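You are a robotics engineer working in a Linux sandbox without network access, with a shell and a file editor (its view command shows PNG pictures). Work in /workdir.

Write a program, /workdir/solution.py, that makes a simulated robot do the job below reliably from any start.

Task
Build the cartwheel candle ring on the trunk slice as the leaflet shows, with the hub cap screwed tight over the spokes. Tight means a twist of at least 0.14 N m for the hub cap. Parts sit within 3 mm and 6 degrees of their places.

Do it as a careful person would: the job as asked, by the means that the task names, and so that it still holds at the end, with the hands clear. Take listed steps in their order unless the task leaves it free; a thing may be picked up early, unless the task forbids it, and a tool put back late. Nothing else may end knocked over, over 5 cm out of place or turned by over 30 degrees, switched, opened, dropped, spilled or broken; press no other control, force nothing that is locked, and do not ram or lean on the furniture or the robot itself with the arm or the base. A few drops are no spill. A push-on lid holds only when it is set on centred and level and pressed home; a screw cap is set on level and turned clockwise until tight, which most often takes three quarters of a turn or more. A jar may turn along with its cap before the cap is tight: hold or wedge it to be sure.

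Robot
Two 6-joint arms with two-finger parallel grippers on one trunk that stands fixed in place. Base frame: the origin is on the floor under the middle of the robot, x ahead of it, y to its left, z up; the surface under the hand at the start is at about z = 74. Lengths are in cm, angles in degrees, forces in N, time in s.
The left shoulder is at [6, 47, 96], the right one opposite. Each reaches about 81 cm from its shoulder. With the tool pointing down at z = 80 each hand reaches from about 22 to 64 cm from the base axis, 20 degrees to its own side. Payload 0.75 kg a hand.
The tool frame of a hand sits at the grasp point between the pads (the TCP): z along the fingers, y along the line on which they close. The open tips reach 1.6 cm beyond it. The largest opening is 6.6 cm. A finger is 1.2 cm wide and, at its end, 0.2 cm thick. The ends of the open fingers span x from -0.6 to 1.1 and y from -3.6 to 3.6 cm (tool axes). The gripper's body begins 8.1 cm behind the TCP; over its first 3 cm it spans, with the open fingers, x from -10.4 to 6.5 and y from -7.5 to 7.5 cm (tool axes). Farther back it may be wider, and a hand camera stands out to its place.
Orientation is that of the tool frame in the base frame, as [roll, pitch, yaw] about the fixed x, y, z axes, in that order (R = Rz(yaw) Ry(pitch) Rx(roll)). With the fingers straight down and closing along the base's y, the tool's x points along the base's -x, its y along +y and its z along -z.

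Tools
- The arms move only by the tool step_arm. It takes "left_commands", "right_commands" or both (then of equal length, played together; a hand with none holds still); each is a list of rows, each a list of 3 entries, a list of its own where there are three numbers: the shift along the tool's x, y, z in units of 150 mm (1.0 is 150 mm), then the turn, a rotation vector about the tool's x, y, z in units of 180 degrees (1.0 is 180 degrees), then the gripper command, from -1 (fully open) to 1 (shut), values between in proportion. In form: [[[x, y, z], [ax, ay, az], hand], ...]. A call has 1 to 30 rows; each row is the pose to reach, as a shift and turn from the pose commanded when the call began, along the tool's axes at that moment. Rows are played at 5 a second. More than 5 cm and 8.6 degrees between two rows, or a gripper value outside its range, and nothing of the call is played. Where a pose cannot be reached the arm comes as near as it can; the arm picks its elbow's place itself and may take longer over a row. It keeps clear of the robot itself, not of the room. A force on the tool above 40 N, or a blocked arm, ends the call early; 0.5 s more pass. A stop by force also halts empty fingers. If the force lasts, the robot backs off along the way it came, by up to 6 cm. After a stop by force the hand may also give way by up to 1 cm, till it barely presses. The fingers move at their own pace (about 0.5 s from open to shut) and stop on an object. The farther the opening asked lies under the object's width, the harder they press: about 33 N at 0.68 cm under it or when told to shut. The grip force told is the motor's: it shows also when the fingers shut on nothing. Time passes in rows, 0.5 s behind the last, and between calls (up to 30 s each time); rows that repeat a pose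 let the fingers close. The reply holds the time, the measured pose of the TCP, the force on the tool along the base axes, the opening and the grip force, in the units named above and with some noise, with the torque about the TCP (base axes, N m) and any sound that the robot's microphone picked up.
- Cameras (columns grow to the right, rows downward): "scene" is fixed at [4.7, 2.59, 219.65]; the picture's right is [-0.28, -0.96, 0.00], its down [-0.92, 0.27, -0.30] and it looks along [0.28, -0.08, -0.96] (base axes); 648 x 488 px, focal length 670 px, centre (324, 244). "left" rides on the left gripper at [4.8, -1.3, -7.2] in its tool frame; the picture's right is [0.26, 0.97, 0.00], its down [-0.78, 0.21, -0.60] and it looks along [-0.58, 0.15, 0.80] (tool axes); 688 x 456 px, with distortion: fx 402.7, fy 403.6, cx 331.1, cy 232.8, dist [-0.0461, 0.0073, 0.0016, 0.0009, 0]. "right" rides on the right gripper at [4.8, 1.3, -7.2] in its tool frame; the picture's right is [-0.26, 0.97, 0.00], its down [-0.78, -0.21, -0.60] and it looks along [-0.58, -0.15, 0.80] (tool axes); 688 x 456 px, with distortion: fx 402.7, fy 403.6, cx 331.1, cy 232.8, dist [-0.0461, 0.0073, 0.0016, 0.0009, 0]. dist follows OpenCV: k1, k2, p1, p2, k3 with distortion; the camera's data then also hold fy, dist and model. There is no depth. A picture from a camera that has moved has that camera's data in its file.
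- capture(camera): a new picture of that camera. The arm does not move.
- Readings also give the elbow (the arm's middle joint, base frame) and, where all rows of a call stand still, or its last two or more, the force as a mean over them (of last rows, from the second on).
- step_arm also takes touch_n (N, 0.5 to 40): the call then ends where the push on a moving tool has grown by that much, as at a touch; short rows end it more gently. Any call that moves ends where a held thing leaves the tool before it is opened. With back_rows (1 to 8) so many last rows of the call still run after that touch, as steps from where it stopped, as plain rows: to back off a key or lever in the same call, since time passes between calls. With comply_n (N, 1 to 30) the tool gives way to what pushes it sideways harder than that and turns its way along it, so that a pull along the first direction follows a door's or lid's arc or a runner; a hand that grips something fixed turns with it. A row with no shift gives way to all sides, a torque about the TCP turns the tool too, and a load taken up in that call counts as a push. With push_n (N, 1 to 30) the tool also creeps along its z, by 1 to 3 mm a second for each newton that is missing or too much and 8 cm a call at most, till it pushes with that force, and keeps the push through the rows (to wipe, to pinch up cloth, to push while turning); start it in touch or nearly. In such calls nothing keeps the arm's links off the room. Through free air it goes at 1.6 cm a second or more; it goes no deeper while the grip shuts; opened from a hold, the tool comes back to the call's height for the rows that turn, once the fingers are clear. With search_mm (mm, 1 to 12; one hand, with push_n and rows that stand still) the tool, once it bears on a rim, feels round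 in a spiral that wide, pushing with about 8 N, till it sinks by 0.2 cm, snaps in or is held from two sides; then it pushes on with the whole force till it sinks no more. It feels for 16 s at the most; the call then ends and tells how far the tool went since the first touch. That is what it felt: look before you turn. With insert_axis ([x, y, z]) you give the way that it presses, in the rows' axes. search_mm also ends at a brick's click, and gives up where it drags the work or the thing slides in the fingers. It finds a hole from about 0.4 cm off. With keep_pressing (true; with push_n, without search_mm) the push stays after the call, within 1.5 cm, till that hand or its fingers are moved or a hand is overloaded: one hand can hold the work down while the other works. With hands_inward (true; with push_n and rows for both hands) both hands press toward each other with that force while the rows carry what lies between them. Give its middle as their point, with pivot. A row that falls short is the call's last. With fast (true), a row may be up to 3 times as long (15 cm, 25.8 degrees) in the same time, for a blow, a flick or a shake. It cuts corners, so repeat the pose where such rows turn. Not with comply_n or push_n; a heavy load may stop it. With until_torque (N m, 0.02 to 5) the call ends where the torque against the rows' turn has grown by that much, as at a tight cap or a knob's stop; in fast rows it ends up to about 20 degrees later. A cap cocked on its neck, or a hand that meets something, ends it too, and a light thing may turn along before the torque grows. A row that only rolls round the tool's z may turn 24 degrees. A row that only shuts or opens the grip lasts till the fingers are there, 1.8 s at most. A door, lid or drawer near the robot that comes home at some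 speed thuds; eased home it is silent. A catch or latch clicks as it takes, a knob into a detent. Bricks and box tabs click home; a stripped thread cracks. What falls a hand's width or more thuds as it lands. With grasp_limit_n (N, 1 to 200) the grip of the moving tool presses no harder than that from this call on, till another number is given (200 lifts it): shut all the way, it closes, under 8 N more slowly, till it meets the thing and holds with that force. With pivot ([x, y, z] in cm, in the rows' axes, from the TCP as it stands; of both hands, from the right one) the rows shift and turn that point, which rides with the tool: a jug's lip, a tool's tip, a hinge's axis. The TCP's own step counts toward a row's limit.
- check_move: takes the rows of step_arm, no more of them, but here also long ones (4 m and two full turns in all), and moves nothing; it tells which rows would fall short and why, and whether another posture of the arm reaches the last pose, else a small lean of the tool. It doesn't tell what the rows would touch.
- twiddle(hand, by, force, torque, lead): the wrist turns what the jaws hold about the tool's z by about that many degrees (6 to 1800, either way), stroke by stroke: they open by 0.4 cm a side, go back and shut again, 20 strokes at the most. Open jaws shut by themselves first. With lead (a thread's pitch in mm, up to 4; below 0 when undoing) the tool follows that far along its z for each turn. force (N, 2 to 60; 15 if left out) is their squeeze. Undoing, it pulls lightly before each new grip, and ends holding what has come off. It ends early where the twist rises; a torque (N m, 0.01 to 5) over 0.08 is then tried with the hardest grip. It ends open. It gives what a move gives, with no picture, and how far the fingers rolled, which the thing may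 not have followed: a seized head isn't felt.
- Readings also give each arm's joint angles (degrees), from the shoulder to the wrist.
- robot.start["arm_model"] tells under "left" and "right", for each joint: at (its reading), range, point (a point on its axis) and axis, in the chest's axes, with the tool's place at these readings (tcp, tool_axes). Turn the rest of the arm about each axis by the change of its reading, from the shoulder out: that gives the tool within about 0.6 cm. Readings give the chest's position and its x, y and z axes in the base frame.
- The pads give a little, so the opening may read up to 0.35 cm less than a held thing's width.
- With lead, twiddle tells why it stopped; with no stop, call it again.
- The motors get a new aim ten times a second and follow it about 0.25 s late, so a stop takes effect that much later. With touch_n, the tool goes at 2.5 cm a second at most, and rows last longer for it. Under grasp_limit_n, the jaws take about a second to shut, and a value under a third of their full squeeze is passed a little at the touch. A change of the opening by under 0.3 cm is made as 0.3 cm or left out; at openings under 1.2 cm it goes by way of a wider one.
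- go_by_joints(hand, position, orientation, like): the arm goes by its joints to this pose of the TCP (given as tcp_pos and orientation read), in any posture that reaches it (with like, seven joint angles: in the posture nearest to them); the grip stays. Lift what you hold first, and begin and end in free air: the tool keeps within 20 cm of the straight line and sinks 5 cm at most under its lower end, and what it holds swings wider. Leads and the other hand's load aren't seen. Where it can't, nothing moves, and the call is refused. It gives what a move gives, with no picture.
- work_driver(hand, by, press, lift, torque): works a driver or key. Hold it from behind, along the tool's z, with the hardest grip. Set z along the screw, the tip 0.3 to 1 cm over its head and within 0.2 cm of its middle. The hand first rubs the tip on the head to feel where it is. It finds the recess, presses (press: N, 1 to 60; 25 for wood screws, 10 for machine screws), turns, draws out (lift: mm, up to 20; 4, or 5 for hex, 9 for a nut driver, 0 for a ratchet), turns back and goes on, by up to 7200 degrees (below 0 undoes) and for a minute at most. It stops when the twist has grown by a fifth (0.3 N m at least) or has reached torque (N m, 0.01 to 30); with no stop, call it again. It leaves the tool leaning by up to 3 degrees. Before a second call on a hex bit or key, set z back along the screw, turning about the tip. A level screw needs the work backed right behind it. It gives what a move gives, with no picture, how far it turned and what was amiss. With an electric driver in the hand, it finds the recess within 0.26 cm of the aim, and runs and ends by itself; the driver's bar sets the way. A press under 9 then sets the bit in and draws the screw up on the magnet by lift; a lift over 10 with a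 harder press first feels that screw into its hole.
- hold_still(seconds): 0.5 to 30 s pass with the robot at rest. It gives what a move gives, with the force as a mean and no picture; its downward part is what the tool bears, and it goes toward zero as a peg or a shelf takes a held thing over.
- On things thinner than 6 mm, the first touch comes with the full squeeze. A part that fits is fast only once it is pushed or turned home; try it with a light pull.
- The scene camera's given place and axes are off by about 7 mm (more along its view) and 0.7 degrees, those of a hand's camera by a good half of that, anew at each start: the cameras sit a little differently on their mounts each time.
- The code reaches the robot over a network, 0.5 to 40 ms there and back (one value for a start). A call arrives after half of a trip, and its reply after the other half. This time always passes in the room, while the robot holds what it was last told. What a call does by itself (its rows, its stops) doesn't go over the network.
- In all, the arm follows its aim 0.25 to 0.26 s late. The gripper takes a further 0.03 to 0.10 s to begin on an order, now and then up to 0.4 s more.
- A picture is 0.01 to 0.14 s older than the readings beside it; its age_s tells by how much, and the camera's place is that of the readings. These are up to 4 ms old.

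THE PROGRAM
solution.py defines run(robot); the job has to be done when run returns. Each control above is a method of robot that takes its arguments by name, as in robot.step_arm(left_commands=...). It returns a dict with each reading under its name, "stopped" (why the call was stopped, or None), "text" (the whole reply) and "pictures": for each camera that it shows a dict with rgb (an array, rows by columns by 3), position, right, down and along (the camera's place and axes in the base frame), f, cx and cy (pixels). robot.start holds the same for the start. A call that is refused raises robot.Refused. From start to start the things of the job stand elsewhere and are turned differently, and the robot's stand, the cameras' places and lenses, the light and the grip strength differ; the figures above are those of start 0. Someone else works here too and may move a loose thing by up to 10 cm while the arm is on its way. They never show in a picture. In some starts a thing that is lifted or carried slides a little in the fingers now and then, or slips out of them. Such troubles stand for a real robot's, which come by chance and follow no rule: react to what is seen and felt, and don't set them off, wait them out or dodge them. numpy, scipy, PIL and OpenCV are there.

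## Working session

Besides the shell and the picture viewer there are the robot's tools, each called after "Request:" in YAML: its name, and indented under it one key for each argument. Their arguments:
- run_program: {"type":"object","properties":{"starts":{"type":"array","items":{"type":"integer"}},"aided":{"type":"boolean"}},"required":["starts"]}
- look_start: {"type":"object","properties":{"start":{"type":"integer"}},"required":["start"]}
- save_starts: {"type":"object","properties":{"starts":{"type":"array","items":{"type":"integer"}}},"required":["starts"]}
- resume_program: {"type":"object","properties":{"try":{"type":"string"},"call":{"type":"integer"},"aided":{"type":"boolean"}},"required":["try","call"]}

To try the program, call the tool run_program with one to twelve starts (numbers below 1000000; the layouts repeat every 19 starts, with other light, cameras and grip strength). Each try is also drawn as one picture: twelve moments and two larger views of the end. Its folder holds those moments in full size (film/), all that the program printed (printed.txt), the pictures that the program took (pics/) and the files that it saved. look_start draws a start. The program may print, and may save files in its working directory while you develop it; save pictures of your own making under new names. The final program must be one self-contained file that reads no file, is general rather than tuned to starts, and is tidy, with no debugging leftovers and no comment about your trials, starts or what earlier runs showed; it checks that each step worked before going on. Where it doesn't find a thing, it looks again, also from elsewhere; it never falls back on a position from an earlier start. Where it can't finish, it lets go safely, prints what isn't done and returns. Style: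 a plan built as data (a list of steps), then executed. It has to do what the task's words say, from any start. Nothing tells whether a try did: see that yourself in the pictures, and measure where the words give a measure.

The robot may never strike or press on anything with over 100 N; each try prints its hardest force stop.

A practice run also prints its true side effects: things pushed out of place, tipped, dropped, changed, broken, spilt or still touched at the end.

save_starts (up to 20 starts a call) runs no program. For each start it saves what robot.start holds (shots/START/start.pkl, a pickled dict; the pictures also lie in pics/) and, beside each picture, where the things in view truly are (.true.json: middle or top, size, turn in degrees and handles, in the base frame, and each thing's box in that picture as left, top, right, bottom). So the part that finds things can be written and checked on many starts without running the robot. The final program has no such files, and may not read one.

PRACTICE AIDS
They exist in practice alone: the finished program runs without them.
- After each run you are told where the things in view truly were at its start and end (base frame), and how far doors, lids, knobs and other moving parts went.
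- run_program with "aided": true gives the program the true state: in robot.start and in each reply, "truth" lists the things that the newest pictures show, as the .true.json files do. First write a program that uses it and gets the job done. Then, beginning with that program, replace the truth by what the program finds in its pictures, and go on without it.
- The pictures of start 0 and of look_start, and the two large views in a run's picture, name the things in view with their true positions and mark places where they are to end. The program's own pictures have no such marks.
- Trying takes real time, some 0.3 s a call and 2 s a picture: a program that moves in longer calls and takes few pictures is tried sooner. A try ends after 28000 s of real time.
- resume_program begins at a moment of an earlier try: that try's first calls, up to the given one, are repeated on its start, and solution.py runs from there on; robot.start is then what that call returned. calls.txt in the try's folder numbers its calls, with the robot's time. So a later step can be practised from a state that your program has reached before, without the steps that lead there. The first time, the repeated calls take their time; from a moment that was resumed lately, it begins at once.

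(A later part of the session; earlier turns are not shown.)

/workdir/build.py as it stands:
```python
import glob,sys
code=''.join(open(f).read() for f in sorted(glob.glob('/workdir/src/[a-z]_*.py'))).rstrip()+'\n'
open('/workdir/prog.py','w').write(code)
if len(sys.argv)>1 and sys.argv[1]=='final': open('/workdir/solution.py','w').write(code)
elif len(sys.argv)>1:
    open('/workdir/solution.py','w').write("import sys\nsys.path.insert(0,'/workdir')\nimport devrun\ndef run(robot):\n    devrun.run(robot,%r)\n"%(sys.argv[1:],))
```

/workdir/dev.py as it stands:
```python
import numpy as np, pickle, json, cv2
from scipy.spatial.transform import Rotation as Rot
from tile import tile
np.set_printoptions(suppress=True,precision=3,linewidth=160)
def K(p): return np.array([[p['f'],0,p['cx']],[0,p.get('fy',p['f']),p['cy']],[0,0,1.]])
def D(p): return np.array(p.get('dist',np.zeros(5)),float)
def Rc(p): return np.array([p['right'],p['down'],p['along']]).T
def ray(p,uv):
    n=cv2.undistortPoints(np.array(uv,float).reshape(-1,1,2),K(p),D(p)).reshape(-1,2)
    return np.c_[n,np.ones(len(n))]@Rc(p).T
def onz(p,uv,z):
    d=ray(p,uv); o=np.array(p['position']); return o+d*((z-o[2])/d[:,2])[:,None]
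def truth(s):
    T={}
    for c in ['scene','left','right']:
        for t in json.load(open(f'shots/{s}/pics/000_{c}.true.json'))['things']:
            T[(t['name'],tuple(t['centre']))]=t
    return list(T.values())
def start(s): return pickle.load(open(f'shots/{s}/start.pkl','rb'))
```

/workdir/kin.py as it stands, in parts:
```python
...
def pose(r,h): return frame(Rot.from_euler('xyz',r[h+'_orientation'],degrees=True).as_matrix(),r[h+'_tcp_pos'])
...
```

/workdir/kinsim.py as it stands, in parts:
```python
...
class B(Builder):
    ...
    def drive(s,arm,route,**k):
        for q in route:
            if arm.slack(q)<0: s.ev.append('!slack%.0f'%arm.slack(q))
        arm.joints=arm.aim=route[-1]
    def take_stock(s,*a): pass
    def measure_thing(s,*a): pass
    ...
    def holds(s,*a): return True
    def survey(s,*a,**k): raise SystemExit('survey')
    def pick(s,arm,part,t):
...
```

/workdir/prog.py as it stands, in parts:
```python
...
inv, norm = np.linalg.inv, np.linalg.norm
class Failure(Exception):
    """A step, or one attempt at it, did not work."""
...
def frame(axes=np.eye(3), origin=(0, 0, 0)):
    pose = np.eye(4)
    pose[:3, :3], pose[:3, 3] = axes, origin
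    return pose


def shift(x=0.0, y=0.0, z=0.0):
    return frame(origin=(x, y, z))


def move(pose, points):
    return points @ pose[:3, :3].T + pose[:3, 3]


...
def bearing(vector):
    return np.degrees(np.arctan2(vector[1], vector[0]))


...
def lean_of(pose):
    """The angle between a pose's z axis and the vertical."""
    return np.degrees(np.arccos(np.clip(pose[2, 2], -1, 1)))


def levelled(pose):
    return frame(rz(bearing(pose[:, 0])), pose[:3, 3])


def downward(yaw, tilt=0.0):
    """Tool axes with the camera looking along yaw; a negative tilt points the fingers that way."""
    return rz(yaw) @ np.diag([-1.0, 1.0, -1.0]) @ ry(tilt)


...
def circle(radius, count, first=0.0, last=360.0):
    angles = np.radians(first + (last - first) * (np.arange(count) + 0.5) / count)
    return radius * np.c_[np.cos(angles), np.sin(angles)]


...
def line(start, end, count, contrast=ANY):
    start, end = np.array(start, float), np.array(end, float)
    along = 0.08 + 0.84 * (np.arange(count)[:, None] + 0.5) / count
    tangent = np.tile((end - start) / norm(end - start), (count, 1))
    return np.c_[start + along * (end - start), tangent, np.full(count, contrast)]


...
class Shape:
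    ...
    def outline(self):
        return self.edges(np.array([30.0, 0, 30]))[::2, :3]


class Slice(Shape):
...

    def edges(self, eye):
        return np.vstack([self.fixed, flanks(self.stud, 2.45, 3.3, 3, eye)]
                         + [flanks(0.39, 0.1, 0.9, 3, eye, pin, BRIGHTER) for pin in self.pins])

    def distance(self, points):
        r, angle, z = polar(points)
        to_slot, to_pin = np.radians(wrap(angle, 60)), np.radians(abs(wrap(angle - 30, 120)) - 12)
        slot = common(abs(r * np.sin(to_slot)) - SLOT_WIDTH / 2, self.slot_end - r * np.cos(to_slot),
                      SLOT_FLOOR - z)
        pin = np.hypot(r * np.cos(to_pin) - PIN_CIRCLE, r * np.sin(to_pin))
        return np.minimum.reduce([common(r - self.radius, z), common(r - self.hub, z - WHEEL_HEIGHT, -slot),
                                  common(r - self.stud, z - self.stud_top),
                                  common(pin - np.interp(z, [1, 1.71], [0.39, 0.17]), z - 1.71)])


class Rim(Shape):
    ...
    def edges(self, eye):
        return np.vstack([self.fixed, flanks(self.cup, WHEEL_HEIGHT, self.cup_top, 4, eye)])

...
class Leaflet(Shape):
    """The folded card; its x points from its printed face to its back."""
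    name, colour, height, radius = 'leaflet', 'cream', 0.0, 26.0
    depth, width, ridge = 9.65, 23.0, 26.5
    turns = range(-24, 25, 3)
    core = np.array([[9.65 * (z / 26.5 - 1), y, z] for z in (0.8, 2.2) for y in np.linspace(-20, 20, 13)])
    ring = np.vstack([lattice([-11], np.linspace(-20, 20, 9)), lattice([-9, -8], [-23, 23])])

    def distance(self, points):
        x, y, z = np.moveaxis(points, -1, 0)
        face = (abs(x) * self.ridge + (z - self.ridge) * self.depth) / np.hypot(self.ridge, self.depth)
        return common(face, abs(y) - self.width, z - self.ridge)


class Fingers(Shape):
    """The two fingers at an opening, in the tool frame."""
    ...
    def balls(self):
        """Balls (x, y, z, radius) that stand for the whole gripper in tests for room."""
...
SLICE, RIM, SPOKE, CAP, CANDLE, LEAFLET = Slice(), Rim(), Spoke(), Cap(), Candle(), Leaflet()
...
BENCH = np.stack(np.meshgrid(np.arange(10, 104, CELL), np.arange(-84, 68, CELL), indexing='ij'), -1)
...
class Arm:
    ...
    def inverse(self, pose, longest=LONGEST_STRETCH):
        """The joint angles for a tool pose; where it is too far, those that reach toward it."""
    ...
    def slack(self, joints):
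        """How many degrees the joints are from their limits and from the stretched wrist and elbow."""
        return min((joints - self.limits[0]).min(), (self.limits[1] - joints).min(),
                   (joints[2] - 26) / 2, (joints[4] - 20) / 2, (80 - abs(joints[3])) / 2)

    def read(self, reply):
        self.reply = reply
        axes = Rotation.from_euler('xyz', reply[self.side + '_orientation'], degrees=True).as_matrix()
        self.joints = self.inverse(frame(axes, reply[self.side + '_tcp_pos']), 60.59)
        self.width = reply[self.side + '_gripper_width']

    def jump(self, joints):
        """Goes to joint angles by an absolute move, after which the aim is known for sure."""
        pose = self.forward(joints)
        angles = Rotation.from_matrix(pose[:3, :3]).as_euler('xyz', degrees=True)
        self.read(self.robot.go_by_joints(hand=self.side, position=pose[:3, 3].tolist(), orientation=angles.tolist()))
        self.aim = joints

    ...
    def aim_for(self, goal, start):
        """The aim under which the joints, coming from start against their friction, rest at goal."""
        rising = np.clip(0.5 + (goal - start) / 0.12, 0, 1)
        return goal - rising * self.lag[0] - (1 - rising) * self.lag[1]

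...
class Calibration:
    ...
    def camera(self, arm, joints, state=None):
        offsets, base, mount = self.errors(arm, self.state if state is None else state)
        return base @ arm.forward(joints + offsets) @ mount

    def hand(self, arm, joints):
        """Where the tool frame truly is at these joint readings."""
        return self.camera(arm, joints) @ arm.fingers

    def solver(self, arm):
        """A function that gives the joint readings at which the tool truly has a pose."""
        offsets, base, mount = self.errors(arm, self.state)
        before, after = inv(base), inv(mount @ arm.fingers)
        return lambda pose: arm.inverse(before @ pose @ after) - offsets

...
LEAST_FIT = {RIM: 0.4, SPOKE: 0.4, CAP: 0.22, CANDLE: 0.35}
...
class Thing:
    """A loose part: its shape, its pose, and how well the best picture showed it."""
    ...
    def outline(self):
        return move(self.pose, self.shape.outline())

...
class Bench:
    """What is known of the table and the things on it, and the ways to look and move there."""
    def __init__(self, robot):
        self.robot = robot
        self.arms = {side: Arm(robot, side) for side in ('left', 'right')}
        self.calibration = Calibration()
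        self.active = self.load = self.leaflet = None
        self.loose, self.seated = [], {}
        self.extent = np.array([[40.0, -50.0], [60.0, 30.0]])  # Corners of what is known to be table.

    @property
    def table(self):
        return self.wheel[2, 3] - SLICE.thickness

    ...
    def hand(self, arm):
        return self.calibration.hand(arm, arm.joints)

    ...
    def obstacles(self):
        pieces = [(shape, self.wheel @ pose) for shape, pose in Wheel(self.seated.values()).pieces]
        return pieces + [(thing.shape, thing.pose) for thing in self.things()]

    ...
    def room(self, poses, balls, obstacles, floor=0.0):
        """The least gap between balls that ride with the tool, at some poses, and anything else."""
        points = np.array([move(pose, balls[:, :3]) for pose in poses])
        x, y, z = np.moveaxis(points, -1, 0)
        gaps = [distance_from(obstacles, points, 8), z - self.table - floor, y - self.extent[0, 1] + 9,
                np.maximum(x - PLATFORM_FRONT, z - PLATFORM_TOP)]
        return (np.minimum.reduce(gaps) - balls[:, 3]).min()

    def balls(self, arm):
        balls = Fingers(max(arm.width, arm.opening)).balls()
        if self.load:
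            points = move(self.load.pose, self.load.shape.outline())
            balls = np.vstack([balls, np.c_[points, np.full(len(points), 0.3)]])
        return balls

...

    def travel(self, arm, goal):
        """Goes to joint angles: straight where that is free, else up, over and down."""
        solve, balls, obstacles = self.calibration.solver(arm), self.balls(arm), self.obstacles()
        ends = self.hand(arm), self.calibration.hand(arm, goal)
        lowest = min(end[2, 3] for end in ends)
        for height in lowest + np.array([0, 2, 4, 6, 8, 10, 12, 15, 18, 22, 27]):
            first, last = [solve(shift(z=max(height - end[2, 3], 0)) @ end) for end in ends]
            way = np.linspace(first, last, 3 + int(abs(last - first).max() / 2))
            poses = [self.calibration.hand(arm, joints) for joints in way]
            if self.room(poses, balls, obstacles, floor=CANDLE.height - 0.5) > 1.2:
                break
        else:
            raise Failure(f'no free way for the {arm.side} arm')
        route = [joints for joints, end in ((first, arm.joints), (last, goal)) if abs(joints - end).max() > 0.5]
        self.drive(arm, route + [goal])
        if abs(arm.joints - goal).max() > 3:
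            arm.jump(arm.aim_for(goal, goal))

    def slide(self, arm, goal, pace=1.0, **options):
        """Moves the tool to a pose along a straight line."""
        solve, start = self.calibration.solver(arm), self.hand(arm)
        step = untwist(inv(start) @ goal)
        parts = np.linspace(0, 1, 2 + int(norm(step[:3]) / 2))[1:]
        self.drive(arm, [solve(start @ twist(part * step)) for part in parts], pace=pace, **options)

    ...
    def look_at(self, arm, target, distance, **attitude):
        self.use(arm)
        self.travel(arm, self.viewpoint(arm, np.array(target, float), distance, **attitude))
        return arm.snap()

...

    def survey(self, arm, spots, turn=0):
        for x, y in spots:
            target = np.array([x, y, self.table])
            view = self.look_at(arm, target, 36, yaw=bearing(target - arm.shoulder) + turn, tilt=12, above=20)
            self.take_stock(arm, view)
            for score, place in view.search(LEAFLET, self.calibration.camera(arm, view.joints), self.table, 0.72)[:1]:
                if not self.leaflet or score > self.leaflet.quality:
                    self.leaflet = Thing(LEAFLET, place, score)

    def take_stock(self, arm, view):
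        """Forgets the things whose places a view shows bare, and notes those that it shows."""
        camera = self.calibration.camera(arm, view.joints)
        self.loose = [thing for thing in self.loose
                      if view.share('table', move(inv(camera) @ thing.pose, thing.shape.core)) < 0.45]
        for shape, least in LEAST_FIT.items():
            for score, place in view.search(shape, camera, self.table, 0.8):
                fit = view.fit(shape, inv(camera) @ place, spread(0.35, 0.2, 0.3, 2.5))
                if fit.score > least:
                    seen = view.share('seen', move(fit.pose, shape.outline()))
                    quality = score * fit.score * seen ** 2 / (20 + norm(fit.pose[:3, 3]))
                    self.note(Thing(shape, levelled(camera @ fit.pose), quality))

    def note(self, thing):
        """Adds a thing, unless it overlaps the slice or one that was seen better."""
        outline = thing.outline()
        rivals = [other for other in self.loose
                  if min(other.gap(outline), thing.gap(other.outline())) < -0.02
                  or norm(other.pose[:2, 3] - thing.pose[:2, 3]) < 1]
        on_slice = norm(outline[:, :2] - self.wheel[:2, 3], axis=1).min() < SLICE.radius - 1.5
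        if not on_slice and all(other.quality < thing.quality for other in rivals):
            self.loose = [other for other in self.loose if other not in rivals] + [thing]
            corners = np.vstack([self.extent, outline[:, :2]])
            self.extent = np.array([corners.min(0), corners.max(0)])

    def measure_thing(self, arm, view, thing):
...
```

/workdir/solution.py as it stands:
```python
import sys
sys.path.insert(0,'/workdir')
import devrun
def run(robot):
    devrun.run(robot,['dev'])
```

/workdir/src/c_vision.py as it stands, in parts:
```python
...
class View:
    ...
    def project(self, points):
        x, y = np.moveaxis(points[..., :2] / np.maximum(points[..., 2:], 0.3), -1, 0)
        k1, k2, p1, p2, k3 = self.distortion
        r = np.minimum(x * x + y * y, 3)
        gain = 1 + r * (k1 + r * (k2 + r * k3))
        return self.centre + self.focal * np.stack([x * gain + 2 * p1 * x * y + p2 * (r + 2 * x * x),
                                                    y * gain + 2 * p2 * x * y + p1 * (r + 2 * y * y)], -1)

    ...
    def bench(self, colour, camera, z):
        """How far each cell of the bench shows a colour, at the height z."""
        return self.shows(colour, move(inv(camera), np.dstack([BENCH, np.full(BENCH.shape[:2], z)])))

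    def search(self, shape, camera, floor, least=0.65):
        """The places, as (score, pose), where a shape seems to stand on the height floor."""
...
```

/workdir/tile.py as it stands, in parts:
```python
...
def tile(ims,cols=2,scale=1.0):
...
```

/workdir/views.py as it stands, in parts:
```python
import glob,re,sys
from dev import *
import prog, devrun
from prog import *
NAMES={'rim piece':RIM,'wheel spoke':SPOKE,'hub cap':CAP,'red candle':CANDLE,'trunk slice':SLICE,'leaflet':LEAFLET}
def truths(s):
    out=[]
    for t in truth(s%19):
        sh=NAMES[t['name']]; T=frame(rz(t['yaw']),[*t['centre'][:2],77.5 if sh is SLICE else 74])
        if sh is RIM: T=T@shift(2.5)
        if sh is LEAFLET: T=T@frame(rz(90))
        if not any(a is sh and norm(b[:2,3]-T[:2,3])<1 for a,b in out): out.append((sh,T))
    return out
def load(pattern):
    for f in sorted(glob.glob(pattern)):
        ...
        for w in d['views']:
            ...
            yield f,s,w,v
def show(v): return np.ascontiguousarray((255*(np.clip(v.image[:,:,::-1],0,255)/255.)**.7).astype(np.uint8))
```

View /workdir/tmp/a.png

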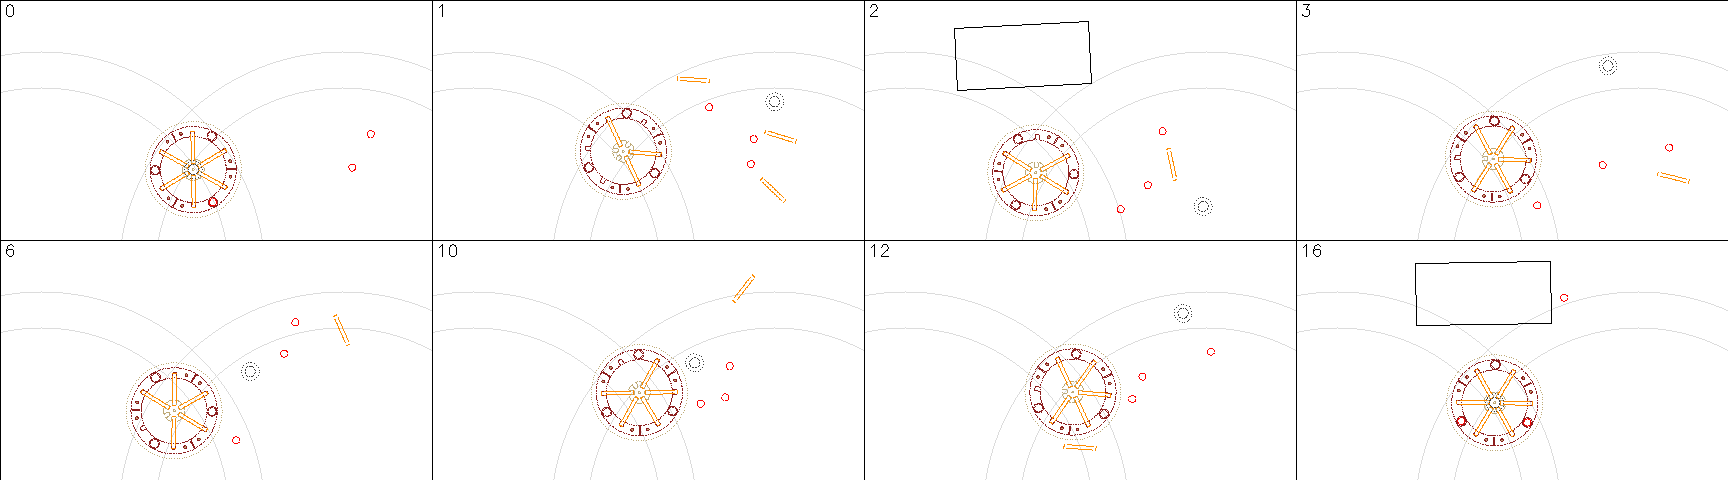

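```bash
cd /workdir && python3 - <<'E'
from kinsim import *
for n,sh in((16,CANDLE),(10,SPOKE)):
    b=B(n); a=b.arms['right']; part=PARTS[sh]; t=max((t for t in b.loose if t.shape is sh),key=lambda t:norm(t.pose[:2,3]-[6,-47]))
    print(n,t.pose[:2,3],norm(t.pose[:2,3]-[6,-47]),bearing(t.pose[:,0]),b.leaflet and (b.leaflet.pose[:2,3],bearing(b.leaflet.pose[:,0])))
    for g in part.grasps:
        for turn in part.turns:
            p=t.pose@frame(rz(turn))@g.pose; q=a.inverse(p)
            if a.slack(q)>-1:
                B_=Fingers(g.opening).balls(); ob=[o for o in b.obstacles() if o[1] is not t.pose]
                print('  tilt %.0f yaw %.0f slack %.1f/%.1f room %.2f'%(180-lean_of(p),bearing(-p[:,0]),a.slack(q),a.slack(a.inverse(shift(z=3.5)@p)),b.room([p],B_,ob)),q.round(0))
E
```

```text
16 [ 74.  -23.8] 71.84872998181666 145.0 (array([75.3,  1.4]), np.float64(1.0000000000000013))
  tilt 0 yaw 145 slack -0.0/-0.0 room -5.94 [  19.   69.   26.    0.   85. -126.]
  tilt 0 yaw 160 slack -0.0/-0.0 room -5.65 [  19.   69.   26.    0.   85. -141.]
  tilt 0 yaw 175 slack -0.0/-0.0 room -5.74 [  19.   69.   26.    0.   85. -156.]
  tilt 0 yaw -170 slack -0.0/-0.0 room -5.67 [  19.   69.   26.    0.   85. -171.]
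  tilt 0 yaw -155 slack -0.0/-0.0 room -5.82 [ 19.  69.  26.   0.  85. 174.]
  tilt 0 yaw -140 slack -0.0/-0.0 room -5.50 [ 19.  69.  26.   0.  85. 159.]
  tilt 0 yaw -125 slack -0.0/-0.0 room -5.79 [ 19.  69.  26.   0.  85. 144.]
  tilt 0 yaw -110 slack -0.0/-0.0 room -5.43 [ 19.  69.  26.   0.  85. 129.]
  tilt 0 yaw -95 slack -0.0/-0.0 room -5.65 [ 19.  69.  26.   0.  85. 114.]
  tilt 0 yaw -80 slack -0.0/-0.0 room -5.92 [19. 69. 26.  0. 85. 99.]
  tilt 0 yaw -65 slack -0.0/-0.0 room -5.81 [19. 69. 26.  0. 85. 84.]
  tilt 0 yaw -50 slack -0.0/-0.0 room -6.12 [19. 69. 26.  0. 85. 69.]
  tilt 0 yaw -35 slack -0.0/-0.0 room -5.50 [19. 69. 26.  0. 85. 54.]
  tilt 0 yaw -20 slack -0.0/-0.0 room -5.35 [19. 69. 26.  0. 85. 39.]
  tilt 0 yaw -5 slack -0.0/-0.0 room -5.46 [19. 69. 26.  0. 85. 24.]
  tilt 0 yaw 10 slack -0.0/-0.0 room -5.62 [19. 69. 26.  0. 85.  9.]
  tilt 0 yaw 25 slack -0.0/-0.0 room -5.51 [19. 69. 26.  0. 85. -6.]
  tilt 0 yaw 40 slack -0.0/-0.0 room -6.07 [ 19.  69.  26.   0.  85. -21.]
  tilt 0 yaw 55 slack -0.0/-0.0 room -5.95 [ 19.  69.  26.   0.  85. -36.]
  tilt 0 yaw 70 slack -0.0/-0.0 room -5.96 [ 19.  69.  26.   0.  85. -51.]
  tilt 0 yaw 85 slack -0.0/-0.0 room -6.07 [ 19.  69.  26.   0.  85. -66.]
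  tilt 0 yaw 100 slack -0.0/-0.0 room -5.86 [ 19.  69.  26.   0.  85. -81.]
  tilt 0 yaw 115 slack -0.0/-0.0 room -6.11 [ 19.  69.  26.   0.  85. -96.]
  tilt 0 yaw 130 slack -0.0/-0.0 room -5.63 [  19.   69.   26.    0.   85. -111.]
  tilt 8 yaw 145 slack -0.0/-0.0 room -5.87 [  17.   69.   26.    6.   89. -128.]
  tilt 8 yaw 160 slack -0.0/-0.0 room -5.76 [  18.   70.   26.    5.   91. -143.]
  tilt 8 yaw 175 slack -0.0/-0.0 room -5.78 [  18.   70.   26.    3.   92. -157.]
  tilt 8 yaw -170 slack -0.0/-0.0 room -6.08 [  19.   70.   26.    1.   92. -172.]
  tilt 8 yaw -155 slack -0.0/-0.0 room -6.25 [ 19.  70.  26.  -1.  92. 174.]
  tilt 8 yaw -140 slack -0.0/-0.0 room -5.96 [ 20.  70.  26.  -3.  92. 160.]
  tilt 8 yaw -125 slack -0.0/-0.0 room -6.61 [ 20.  70.  26.  -5.  91. 145.]
  tilt 8 yaw -110 slack -0.0/-0.0 room -6.50 [ 20.  69.  26.  -6.  90. 131.]
  tilt 8 yaw -95 slack -0.0/-0.0 room -6.32 [ 21.  69.  26.  -7.  88. 116.]
  tilt 8 yaw -80 slack -0.0/-0.0 room -6.45 [ 21.  69.  26.  -8.  86. 102.]
  tilt 8 yaw -65 slack -0.0/-0.0 room -6.27 [21. 69. 26. -8. 84. 87.]
  tilt 8 yaw -50 slack -0.0/-0.0 room -6.08 [21. 69. 26. -8. 82. 72.]
  tilt 8 yaw -35 slack -0.0/-0.0 room -5.85 [21. 69. 26. -7. 80. 57.]
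  tilt 8 yaw -20 slack -0.0/-0.0 room -5.64 [20. 69. 26. -5. 79. 41.]
  tilt 8 yaw -5 slack -0.0/-0.0 room -5.67 [20. 69. 26. -3. 77. 25.]
  tilt 8 yaw 10 slack -0.0/-0.0 room -5.70 [19. 69. 26. -1. 77.  9.]
  tilt 8 yaw 25 slack -0.0/-0.0 room -5.50 [19. 69. 26.  1. 77. -7.]
  tilt 8 yaw 40 slack -0.0/-0.0 room -5.93 [ 18.  69.  26.   3.  77. -22.]
  tilt 8 yaw 55 slack -0.0/-0.0 room -5.44 [ 18.  69.  26.   5.  78. -38.]
  tilt 8 yaw 70 slack -0.0/-0.0 room -5.75 [ 17.  69.  26.   6.  80. -54.]
  tilt 8 yaw 85 slack -0.0/-0.0 room -5.66 [ 17.  69.  26.   8.  82. -69.]
  tilt 8 yaw 100 slack -0.0/-0.0 room -5.74 [ 17.  69.  26.   8.  84. -84.]
  tilt 8 yaw 115 slack -0.0/-0.0 room -6.01 [ 17.  69.  26.   8.  86. -99.]
  tilt 8 yaw 130 slack -0.0/-0.0 room -5.42 [  17.   69.   26.    7.   88. -114.]
  tilt 8 yaw 145 slack -0.0/-0.0 room -5.71 [  21.   69.   26.   -7.   80. -123.]
  tilt 8 yaw 160 slack -0.0/-0.0 room -5.53 [  20.   69.   26.   -5.   79. -139.]
  tilt 8 yaw 175 slack -0.0/-0.0 room -5.36 [  20.   69.   26.   -3.   77. -155.]
  tilt 8 yaw -170 slack -0.0/-0.0 room -5.23 [  19.   69.   26.   -1.   77. -171.]
  tilt 8 yaw -155 slack -0.0/-0.0 room -5.17 [ 19.  69.  26.   1.  77. 173.]
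  tilt 8 yaw -140 slack -0.0/-0.0 room -4.30 [ 18.  69.  26.   3.  77. 157.]
  tilt 8 yaw -125 slack -0.0/-0.0 room -4.67 [ 17.  69.  26.   5.  78. 142.]
  tilt 8 yaw -110 slack -0.0/-0.0 room -4.71 [ 17.  69.  26.   7.  80. 126.]
  tilt 8 yaw -95 slack -0.0/-0.0 room -4.27 [ 16.  69.  26.   8.  82. 111.]
  tilt 8 yaw -80 slack -0.0/-0.0 room -4.55 [16. 69. 26.  8. 84. 95.]
  tilt 8 yaw -65 slack -0.0/-0.0 room -4.75 [16. 70. 26.  8. 86. 81.]
  tilt 8 yaw -50 slack -0.0/-0.0 room -5.20 [16. 70. 26.  7. 88. 66.]
  tilt 8 yaw -35 slack -0.0/-0.0 room -5.45 [17. 70. 26.  6. 89. 51.]
  tilt 8 yaw -20 slack -0.0/-0.0 room -5.49 [17. 70. 26.  5. 91. 37.]
  tilt 8 yaw -5 slack -0.0/-0.0 room -5.43 [18. 70. 26.  3. 92. 23.]
  tilt 8 yaw 10 slack -0.0/-0.0 room -5.40 [18. 70. 26.  1. 92.  8.]
  tilt 8 yaw 25 slack -0.0/-0.0 room -6.37 [19. 70. 26. -1. 92. -6.]
  tilt 8 yaw 40 slack -0.0/-0.0 room -6.33 [ 20.  70.  26.  -3.  92. -20.]
  tilt 8 yaw 55 slack -0.0/-0.0 room -6.63 [ 20.  70.  26.  -5.  91. -35.]
  tilt 8 yaw 70 slack -0.0/-0.0 room -6.39 [ 21.  70.  26.  -6.  90. -49.]
  tilt 8 yaw 85 slack -0.0/-0.0 room -6.39 [ 21.  70.  26.  -7.  88. -63.]
  tilt 8 yaw 100 slack -0.0/-0.0 room -6.21 [ 21.  70.  26.  -8.  86. -78.]
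  tilt 8 yaw 115 slack -0.0/-0.0 room -6.21 [ 21.  69.  26.  -8.  84. -93.]
  tilt 8 yaw 130 slack -0.0/-0.0 room -6.06 [  21.   69.   26.   -8.   82. -108.]
  tilt 16 yaw 145 slack -0.0/-0.0 room -5.46 [  15.   70.   26.   12.   94. -130.]
  tilt 16 yaw 160 slack -0.0/-0.0 room -5.48 [  16.   70.   26.    9.   97. -144.]
  tilt 16 yaw 175 slack -0.0/-0.0 room -5.73 [  17.   70.   26.    6.   99. -158.]
  tilt 16 yaw -170 slack -0.0/-0.0 room -5.96 [  18.   70.   26.    2.  100. -172.]
  tilt 16 yaw -155 slack -0.0/-0.0 room -5.97 [ 19.  70.  26.  -2. 100. 174.]
  tilt 16 yaw -140 slack -0.0/-0.0 room -6.41 [ 20.  70.  26.  -5.  99. 160.]
  tilt 16 yaw -125 slack -0.0/-0.0 room -6.32 [ 21.  70.  26.  -9.  97. 146.]
  tilt 16 yaw -110 slack -0.0/-0.0 room -7.04 [ 22.  70.  26. -12.  95. 132.]
  tilt 16 yaw -95 slack -0.0/-0.0 room -6.71 [ 23.  70.  26. -14.  92. 118.]
  tilt 16 yaw -80 slack -0.0/-0.0 room -6.61 [ 23.  70.  26. -16.  88. 104.]
  tilt 16 yaw -65 slack -0.0/-0.0 room -6.47 [ 23.  70.  26. -16.  84.  90.]
  tilt 16 yaw -50 slack -0.0/-0.0 room -5.92 [ 23.  70.  26. -16.  80.  75.]
  tilt 16 yaw -35 slack -0.0/-0.0 room -6.09 [ 23.  70.  26. -14.  76.  60.]
  tilt 16 yaw -20 slack -0.0/-0.0 room -5.79 [ 22.  70.  26. -11.  73.  44.]
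  tilt 16 yaw -5 slack -0.0/-0.0 room -5.70 [21. 70. 26. -7. 70. 27.]
  tilt 16 yaw 10 slack -0.0/-0.0 room -5.60 [20. 70. 26. -3. 69. 10.]
  tilt 16 yaw 25 slack -0.0/-0.0 room -5.62 [18. 70. 26.  2. 68. -7.]
  tilt 16 yaw 40 slack -0.0/-0.0 room -5.10 [ 17.  70.  26.   7.  70. -24.]
  tilt 16 yaw 55 slack -0.0/-0.0 room -5.04 [ 16.  70.  26.  11.  72. -41.]
  tilt 16 yaw 70 slack -0.0/-0.0 room -4.97 [ 15.  70.  26.  13.  75. -57.]
  tilt 16 yaw 85 slack -0.0/-0.0 room -5.13 [ 15.  70.  26.  15.  79. -73.]
  tilt 16 yaw 100 slack -0.0/-0.0 room -5.28 [ 14.  70.  26.  16.  83. -87.]
  tilt 16 yaw 115 slack -0.0/-0.0 room -5.19 [  14.   70.   26.   16.   87. -102.]
  tilt 16 yaw 130 slack -0.0/-0.0 room -5.26 [  15.   70.   26.   14.   91. -116.]
  tilt 16 yaw 145 slack -0.0/-0.0 room -5.60 [  23.   70.   26.  -14.   76. -120.]
  tilt 16 yaw 160 slack -0.0/-0.0 room -5.24 [  22.   70.   26.  -11.   72. -136.]
  tilt 16 yaw 175 slack -0.0/-0.0 room -5.08 [  21.   70.   26.   -7.   70. -152.]
  tilt 16 yaw -170 slack -0.0/-0.0 room -4.98 [  20.   70.   26.   -3.   68. -170.]
  tilt 16 yaw -155 slack -0.0/-0.0 room -4.05 [ 18.  70.  26.   2.  68. 173.]
  tilt 16 yaw -140 slack -0.0/-0.0 room -3.38 [ 17.  70.  26.   7.  70. 155.]
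  tilt 16 yaw -125 slack -0.0/-0.0 room -3.49 [ 16.  70.  26.  11.  72. 139.]
  tilt 16 yaw -110 slack -0.0/-0.0 room -3.37 [ 15.  70.  26.  14.  75. 122.]
  tilt 16 yaw -95 slack -0.0/-0.0 room -3.02 [ 14.  70.  26.  15.  79. 107.]
  tilt 16 yaw -80 slack -0.0/-0.0 room -3.11 [14. 70. 26. 16. 83. 92.]
  tilt 16 yaw -65 slack -0.0/-0.0 room -3.41 [14. 70. 26. 16. 87. 78.]
  tilt 16 yaw -50 slack -0.0/-0.0 room -3.97 [14. 70. 26. 14. 91. 64.]
  tilt 16 yaw -35 slack -0.1/-0.0 room -5.37 [15. 70. 26. 12. 94. 50.]
  tilt 16 yaw -20 slack -0.1/-0.0 room -5.58 [16. 70. 26.  9. 97. 36.]
  tilt 16 yaw -5 slack -0.1/-0.0 room -5.65 [17. 70. 26.  6. 99. 22.]
  tilt 16 yaw 10 slack -0.1/-0.0 room -5.76 [ 18.  70.  26.   2. 100.   8.]
  tilt 16 yaw 25 slack -0.1/-0.0 room -6.15 [ 19.  70.  26.  -2. 100.  -6.]
  tilt 16 yaw 40 slack -0.1/-0.0 room -6.68 [ 20.  70.  26.  -5.  99. -20.]
  tilt 16 yaw 55 slack -0.1/-0.0 room -6.90 [ 22.  70.  26.  -9.  97. -34.]
  tilt 16 yaw 70 slack -0.1/-0.0 room -7.18 [ 22.  70.  26. -12.  95. -47.]
  tilt 16 yaw 85 slack -0.0/-0.0 room -6.72 [ 23.  70.  26. -14.  92. -61.]
  tilt 16 yaw 100 slack -0.0/-0.0 room -6.46 [ 24.  70.  26. -16.  88. -75.]
  tilt 16 yaw 115 slack -0.0/-0.0 room -6.79 [ 24.  70.  26. -16.  84. -90.]
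  tilt 16 yaw 130 slack -0.0/-0.0 room -6.41 [  24.   70.   26.  -16.   80. -104.]
  tilt 24 yaw 145 slack -0.7/-0.0 room -5.29 [  14.   71.   26.   18.   99. -131.]
  tilt 24 yaw 160 slack -0.7/-0.0 room -5.14 [  15.   71.   26.   14.  103. -144.]
  tilt 24 yaw 175 slack -0.7/-0.0 room -5.37 [  16.   71.   26.    9.  106. -158.]
  tilt 24 yaw -170 slack -0.7/-0.0 room -5.61 [  18.   71.   26.    3.  107. -172.]
  tilt 24 yaw -155 slack -0.7/-0.0 room -5.91 [ 19.  71.  26.  -2. 107. 174.]
  tilt 24 yaw -140 slack -0.7/-0.0 room -6.75 [ 21.  71.  26.  -8. 106. 160.]
  tilt 24 yaw -125 slack -0.7/-0.0 room -6.93 [ 22.  71.  26. -13. 104. 147.]
  tilt 24 yaw -110 slack -0.7/-0.0 room -7.58 [ 24.  71.  26. -17. 100. 133.]
  tilt 24 yaw -95 slack -0.7/-0.0 room -7.19 [ 25.  71.  26. -21.  95. 120.]
  tilt 24 yaw -80 slack -0.6/-0.0 room -6.85 [ 25.  71.  26. -23.  90. 107.]
  tilt 24 yaw -65 slack -0.6/-0.0 room -6.70 [ 26.  71.  26. -24.  84.  93.]
  tilt 24 yaw -50 slack -0.6/-0.0 room -6.22 [ 25.  71.  26. -24.  78.  79.]
  tilt 24 yaw -35 slack -0.6/-0.0 room -5.95 [ 25.  71.  26. -22.  72.  64.]
  tilt 24 yaw -20 slack -0.5/-0.0 room -5.73 [ 23.  71.  26. -18.  67.  48.]
  tilt 24 yaw -5 slack -0.5/-0.0 room -5.50 [ 22.  71.  26. -12.  62.  30.]
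  tilt 24 yaw 10 slack -0.5/-0.0 room -5.23 [20. 71. 26. -5. 60. 12.]
  tilt 24 yaw 25 slack -0.5/-0.0 room -4.73 [18. 71. 26.  3. 60. -8.]
  tilt 24 yaw 40 slack -0.5/-0.0 room -4.46 [ 16.  71.  26.  11.  62. -27.]
  tilt 24 yaw 55 slack -0.5/-0.0 room -3.76 [ 14.  71.  26.  17.  66. -45.]
  tilt 24 yaw 70 slack -0.6/-0.0 room -4.00 [ 13.  71.  26.  21.  71. -62.]
  tilt 24 yaw 85 slack -0.6/-0.0 room -3.85 [ 12.  71.  26.  23.  77. -77.]
  tilt 24 yaw 100 slack -0.6/-0.0 room -4.34 [ 12.  71.  26.  24.  83. -91.]
  tilt 24 yaw 115 slack -0.6/-0.0 room -4.48 [  12.   71.   26.   23.   89. -104.]
  tilt 24 yaw 130 slack -0.7/-0.0 room -4.90 [  13.   71.   26.   21.   95. -118.]
  tilt 24 yaw 145 slack -0.7/-0.0 room -5.74 [  25.   71.   26.  -22.   72. -115.]
  tilt 24 yaw 160 slack -0.7/-0.0 room -5.23 [  24.   71.   26.  -18.   67. -132.]
  tilt 24 yaw 175 slack -0.7/-0.0 room -4.95 [  22.   71.   26.  -12.   62. -149.]
  tilt 24 yaw -170 slack -0.7/-0.0 room -3.66 [  20.   71.   26.   -5.   60. -168.]
  tilt 24 yaw -155 slack -0.7/-0.0 room -2.58 [ 18.  71.  26.   3.  60. 172.]
  tilt 24 yaw -140 slack -0.7/-0.0 room -2.43 [ 16.  71.  26.  11.  62. 153.]
  tilt 24 yaw -125 slack -0.7/-0.0 room -2.26 [ 14.  71.  26.  17.  66. 135.]
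  tilt 24 yaw -110 slack -0.7/-0.0 room -1.95 [ 13.  71.  26.  21.  71. 118.]
  tilt 24 yaw -95 slack -0.7/-0.0 room -1.51 [ 12.  71.  26.  24.  77. 103.]
  tilt 24 yaw -80 slack -0.8/-0.0 room -1.61 [12. 71. 26. 24. 83. 89.]
  tilt 24 yaw -65 slack -0.8/-0.0 room -2.02 [12. 71. 26. 23. 89. 75.]
  tilt 24 yaw -50 slack -0.8/-0.0 room -2.89 [13. 71. 26. 21. 95. 62.]
  tilt 24 yaw -35 slack -0.8/-0.0 room -4.06 [14. 71. 26. 18. 99. 49.]
  tilt 24 yaw -20 slack -0.8/-0.0 room -5.46 [ 15.  71.  26.  14. 103.  36.]
  tilt 24 yaw -5 slack -0.8/-0.0 room -5.68 [ 16.  71.  26.   9. 106.  22.]
  tilt 24 yaw 10 slack -0.8/-0.0 room -5.95 [ 18.  71.  26.   3. 107.   8.]
  tilt 24 yaw 25 slack -0.8/-0.0 room -6.36 [ 20.  71.  26.  -2. 107.  -6.]
  tilt 24 yaw 40 slack -0.8/-0.0 room -6.47 [ 21.  71.  26.  -8. 106. -20.]
  tilt 24 yaw 55 slack -0.8/-0.0 room -7.23 [ 23.  71.  26. -13. 103. -33.]
  tilt 24 yaw 70 slack -0.8/-0.0 room -7.33 [ 24.  71.  26. -17. 100. -47.]
  tilt 24 yaw 85 slack -0.8/-0.0 room -7.37 [ 25.  71.  26. -21.  95. -60.]
  tilt 24 yaw 100 slack -0.8/-0.0 room -7.06 [ 26.  71.  26. -23.  90. -73.]
  tilt 24 yaw 115 slack -0.8/-0.0 room -7.08 [ 26.  71.  26. -24.  84. -86.]
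  tilt 24 yaw 130 slack -0.7/-0.0 room -6.20 [  26.   71.   26.  -24.   78. -100.]
  tilt 40 yaw 10 slack 3.9/7.4 room -2.92 [ 21.  66.  41. -12.  34.  19.]
  tilt 40 yaw 25 slack 4.3/7.8 room -2.28 [ 17.  66.  41.   9.  33. -13.]
  tilt 40 yaw 40 slack 0.1/3.5 room -1.90 [ 14.  70.  33.  24.  43. -39.]
  tilt 40 yaw 175 slack -0.0/3.5 room -3.01 [  24.   70.   33.  -27.   44. -137.]
  tilt 40 yaw -170 slack 4.9/8.0 room -2.18 [  21.   65.   43.  -13.   33. -161.]
  tilt 40 yaw -155 slack 5.2/7.6 room -1.20 [ 17.  65.  44.   9.  32. 166.]
  tilt 40 yaw -140 slack 1.3/4.9 room -0.49 [ 14.  69.  36.  25.  41. 140.]
  tilt 48 yaw -5 slack 3.9/7.6 room -3.00 [ 25.  66.  45. -43.  33.  59.]
  tilt 48 yaw 10 slack -0.4/1.1 room -2.18 [ 21.  62.  53. -26.  19.  32.]
  tilt 48 yaw 40 slack 5.0/6.2 room -0.48 [ 13.  65.  47.  42.  30. -57.]
  tilt 56 yaw -5 slack 3.7/4.3 room -3.00 [ 26.  65.  53. -68.  27.  84.]
  tilt 56 yaw 40 slack 2.1/2.7 room -0.06 [ 12.  64.  55.  70.  24. -84.]
10 [ 76.8 -37.4] 71.44788310370014 142.0 None
  tilt 40 yaw -13 slack 2.7/6.7 room 0.24 [ 14.  67.  44. -30.  36.  46.]
  tilt 40 yaw -13 slack 1.0/5.1 room 0.24 [ 13.  69.  40. -28.  37.  43.]
  tilt 32 yaw 10 slack 0.0/3.8 room 0.24 [ 8. 70. 35.  1. 43. -2.]
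  tilt 48 yaw -13 slack 3.1/4.0 room 0.24 [ 15.  65.  54. -51.  26.  68.]
  tilt 40 yaw 10 slack 2.6/4.1 room 0.24 [ 8. 64. 51.  2. 25. -3.]
  tilt 40 yaw -170 slack -0.8/1.8 room 0.24 [  6.  71.  37.   5.  32. 173.]
  tilt 48 yaw -13 slack 3.3/4.2 room 0.24 [ 14.  66.  51. -49.  27.  64.]
  tilt 40 yaw 10 slack 3.5/4.9 room 0.24 [ 8. 65. 48.  3. 27. -4.]
  tilt 40 yaw -170 slack 1.4/1.1 room 0.24 [  7.  69.  42.   4.  30. 173.]
```

```bash
cd /workdir && python3 - <<'E'
def sub(p,a,b,n=1):
    s=open(p).read(); assert a in s,(p,a[:50]); open(p,'w').write(s.replace(a,b) if n==0 else s.replace(a,b,n))
open('ed.py','w').write('''def sub(p,a,b):
    p='/workdir/src/'+p+'.py' if '.' not in p else p
    s=open(p).read(); assert s.count(a)==1,(p,s.count(a),a[:60]); open(p,'w').write(s.replace(a,b))
def between(p,a,b,new):
    p='/workdir/src/'+p+'.py' if '.' not in p else p
    s=open(p).read(); assert s.count(a)==1,(p,s.count(a),a[:60]); i=s.index(a); j=s.index(b,i+1) if b else len(s); open(p,'w').write(s[:i]+new+s[j:])
''')
from ed import *
sub('d_arm','(joints[4] - 20) / 2','(joints[4] - 13) / 2')
sub('b_shapes',"9.65, 23.0, 26.5","9.65, 21.0, 26.5")
sub('b_shapes',"'leaflet', 'cream', 0.0, 26.0","'leaflet', 'cream', 0.0, 23.5")
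sub('b_shapes','''    def distance(self, points):
        x, y, z = np.moveaxis(points, -1, 0)
        face =''','''    def edges(self, eye):
        left, right = [[[-self.depth, y, 0], [0, y, self.ridge]] for y in (self.width, -self.width)]
        return np.vstack([line(right[0], left[0], 40), line(*left, 30), line(*right, 30)])

    def distance(self, points):
        x, y, z = np.moveaxis(points, -1, 0)
        face =''')
sub('e_bench','''        self.extent = np.array([[40.0, -50.0], [60.0, 30.0]])  # Corners of what is known to be table.
''','''        self.green = np.zeros(BENCH.shape[:2], bool)
        self.extent = np.array([[40.0, -55.0], [60.0, 40.0]])  # Corners of what is known to be table.
''')
sub('e_bench',"y - self.extent[0, 1] + 9","y - self.extent[0, 1]")
between('e_bench','    def travel(','    def slide(','''    def ways(self, arm, goal):
        """Routes to joint angles: ever higher ones, then such that turn the wrist out in the open."""
        solve, ends = self.calibration.solver(arm), (self.hand(arm), self.calibration.hand(arm, goal))
        clearing = solve(frame(downward(0), (42, 28 * arm.outward, self.table + 24)))
        for detour, rise in itertools.product((False, True), (0, 2, 4, 6, 8, 10, 12, 15, 18, 22, 27)):
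            height = min(end[2, 3] for end in ends) + rise
            first, last = [solve(shift(z=max(height - end[2, 3], 0)) @ end) for end in ends]
            yield [first] + [np.r_[clearing[:5], end[5]] for end in (first, last) if detour] + [last]

    def travel(self, arm, goal):
        """Goes to joint angles on the first route that stays clear of everything, and above the candles."""
        balls, obstacles = self.balls(arm), self.obstacles()
        for way in self.ways(arm, goal):
            poses = [self.calibration.hand(arm, joints) for start, end in zip(way, way[1:])
                     for joints in np.linspace(start, end, 3 + int(abs(end - start).max() / 3))]
            least = min(1.2, self.room([poses[0], poses[-1]], balls, []) - 0.3)
            if self.room(poses, balls, obstacles, floor=CANDLE.height + 0.5 - least) > least > -1:
                break
        else:
            raise Failure(f'no free way for the {arm.side} arm')
        route = [arm.joints, *way, goal]
        self.drive(arm, [joints for joints, before in zip(route[1:-1], route)
                         if min(abs(joints - before).max(), abs(joints - goal).max()) > 0.5] + [goal])
        if abs(arm.joints - goal).max() > 3:
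            arm.jump(arm.aim_for(goal, goal))

''')
between('e_bench','    def survey(','    def take_stock(','''    def survey(self, arm, spots, turn=0):
        for x, y in spots:
            target = np.array([x, y, self.table])
            view = self.look_at(arm, target, 36, yaw=bearing(target - arm.shoulder) + turn, tilt=12, above=20)
            self.map_table(view.bench('table', self.calibration.camera(arm, view.joints), self.table) > 0.5)
            self.take_stock(arm, view)

    def map_table(self, green):
        self.green |= ndimage.binary_opening(green, iterations=3)
        patches = ndimage.label(ndimage.binary_dilation(self.green, iterations=2))[0] * self.green
        top = patches == np.bincount(patches[self.green], minlength=1).argmax()
        xs, ys = BENCH[top.sum(1) > 40, 0, 0], BENCH[0, top.sum(0) > 25, 1]
        if self.green.any() and len(xs) and len(ys):
            self.extent = np.array([np.minimum([40, -55], [xs[0], ys[0]]), np.maximum([60, 40], [xs[-1], ys[-1]])])

    def note_leaflet(self, view, camera):
        """Keeps the sighting of the leaflet that shows the most of its sides."""
        for score, place in view.search(LEAFLET, camera, self.table, 0.72)[:1]:
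            fit = view.fit(LEAFLET, inv(camera) @ place, np.diag(np.r_[0.7, 2.5, 0.1, np.radians([0.2, 0.2, 2])] ** 2))
            quality = score + fit.information[1, 1] / (fit.information[1, 1] + 1000) * (fit.score > 0.4)
            if not self.leaflet or quality > self.leaflet.quality:
                self.leaflet = Thing(LEAFLET, levelled(camera @ fit.pose), quality)

''')
sub('e_bench','''        for shape, least in LEAST_FIT.items():
''','''        self.note_leaflet(view, camera)
        for shape, least in LEAST_FIT.items():
''')
sub('e_bench','''            corners = np.vstack([self.extent, outline[:, :2]])
            self.extent = np.array([corners.min(0), corners.max(0)])
''','')
E
cat > stocktest.py <<'E'
from views import *
import itertools,time
class Fake: pass
ims=[]
for f,grp in itertools.groupby(load(sys.argv[1]),key=lambda e:e[0]):
    b=Bench.__new__(Bench); b.loose=[]; b.seated={}; b.leaflet=None; b.extent=np.array([[40.,-55],[60,40]]); b.calibration=Fake(); b.green=np.zeros(BENCH.shape[:2],bool); best=None
    for _,s,w,v in grp:
        b.calibration.camera=lambda a,j:w['camera']; b.calibration.wheel=lambda:w['wheel']
        l=b.leaflet; b.map_table(v.bench('table',w['camera'],w['table'])>.5); b.take_stock(None,v)
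        if b.leaflet is not l:
            best=show(v)
            for p in v.project(move(inv(w['camera'])@b.leaflet.pose,LEAFLET.outline())): cv2.circle(best,tuple(map(int,p)),2,(255,0,255),-1)
    ims.append(best)
    T=[t for t in truths(s) if t[0] in LEAST_FIT]; out=[]
    print(s,len(b.loose),b.extent.ravel().round(0),b.leaflet.pose[:3,3],'%.0f %.2f'%(bearing(b.leaflet.pose[:,0]),b.leaflet.quality),[t[:2,3] for sh,t in truths(s) if sh is LEAFLET])
cv2.imwrite('tmp/a.png',tile(ims,4,.6))
E
python3 build.py && python3 stocktest.py 'runs/0[01][09]_start*'
```

```text
17 13 [ 34. -73. 104.  63.] [89.89 -4.47 73.66] -1 1.25 []
104 13 [ 29. -78.  98.  57.] [ 85.97 -11.55  73.92] 1 0.95 []
143 13 [ 24. -62.  93.  68.] [82.63  8.7  74.3 ] 2 1.11 []
186 11 [ 20. -59.  87.  68.] [75.51  5.01 73.96] 0 1.49 [array([74.9,  5. ])]
22 13 [ 24. -78.  93.  56.] [ 79.05 -10.8   73.85] 1 0.86 []
225 13 [ 20. -67.  88.  67.] [76.09  1.73 73.82] 2 1.08 [array([75.3,  1.4])]
64 13 [ 19. -72.  88.  62.] [76.33 -7.2  73.83] -1 0.92 [array([75.5, -8.3])]
```

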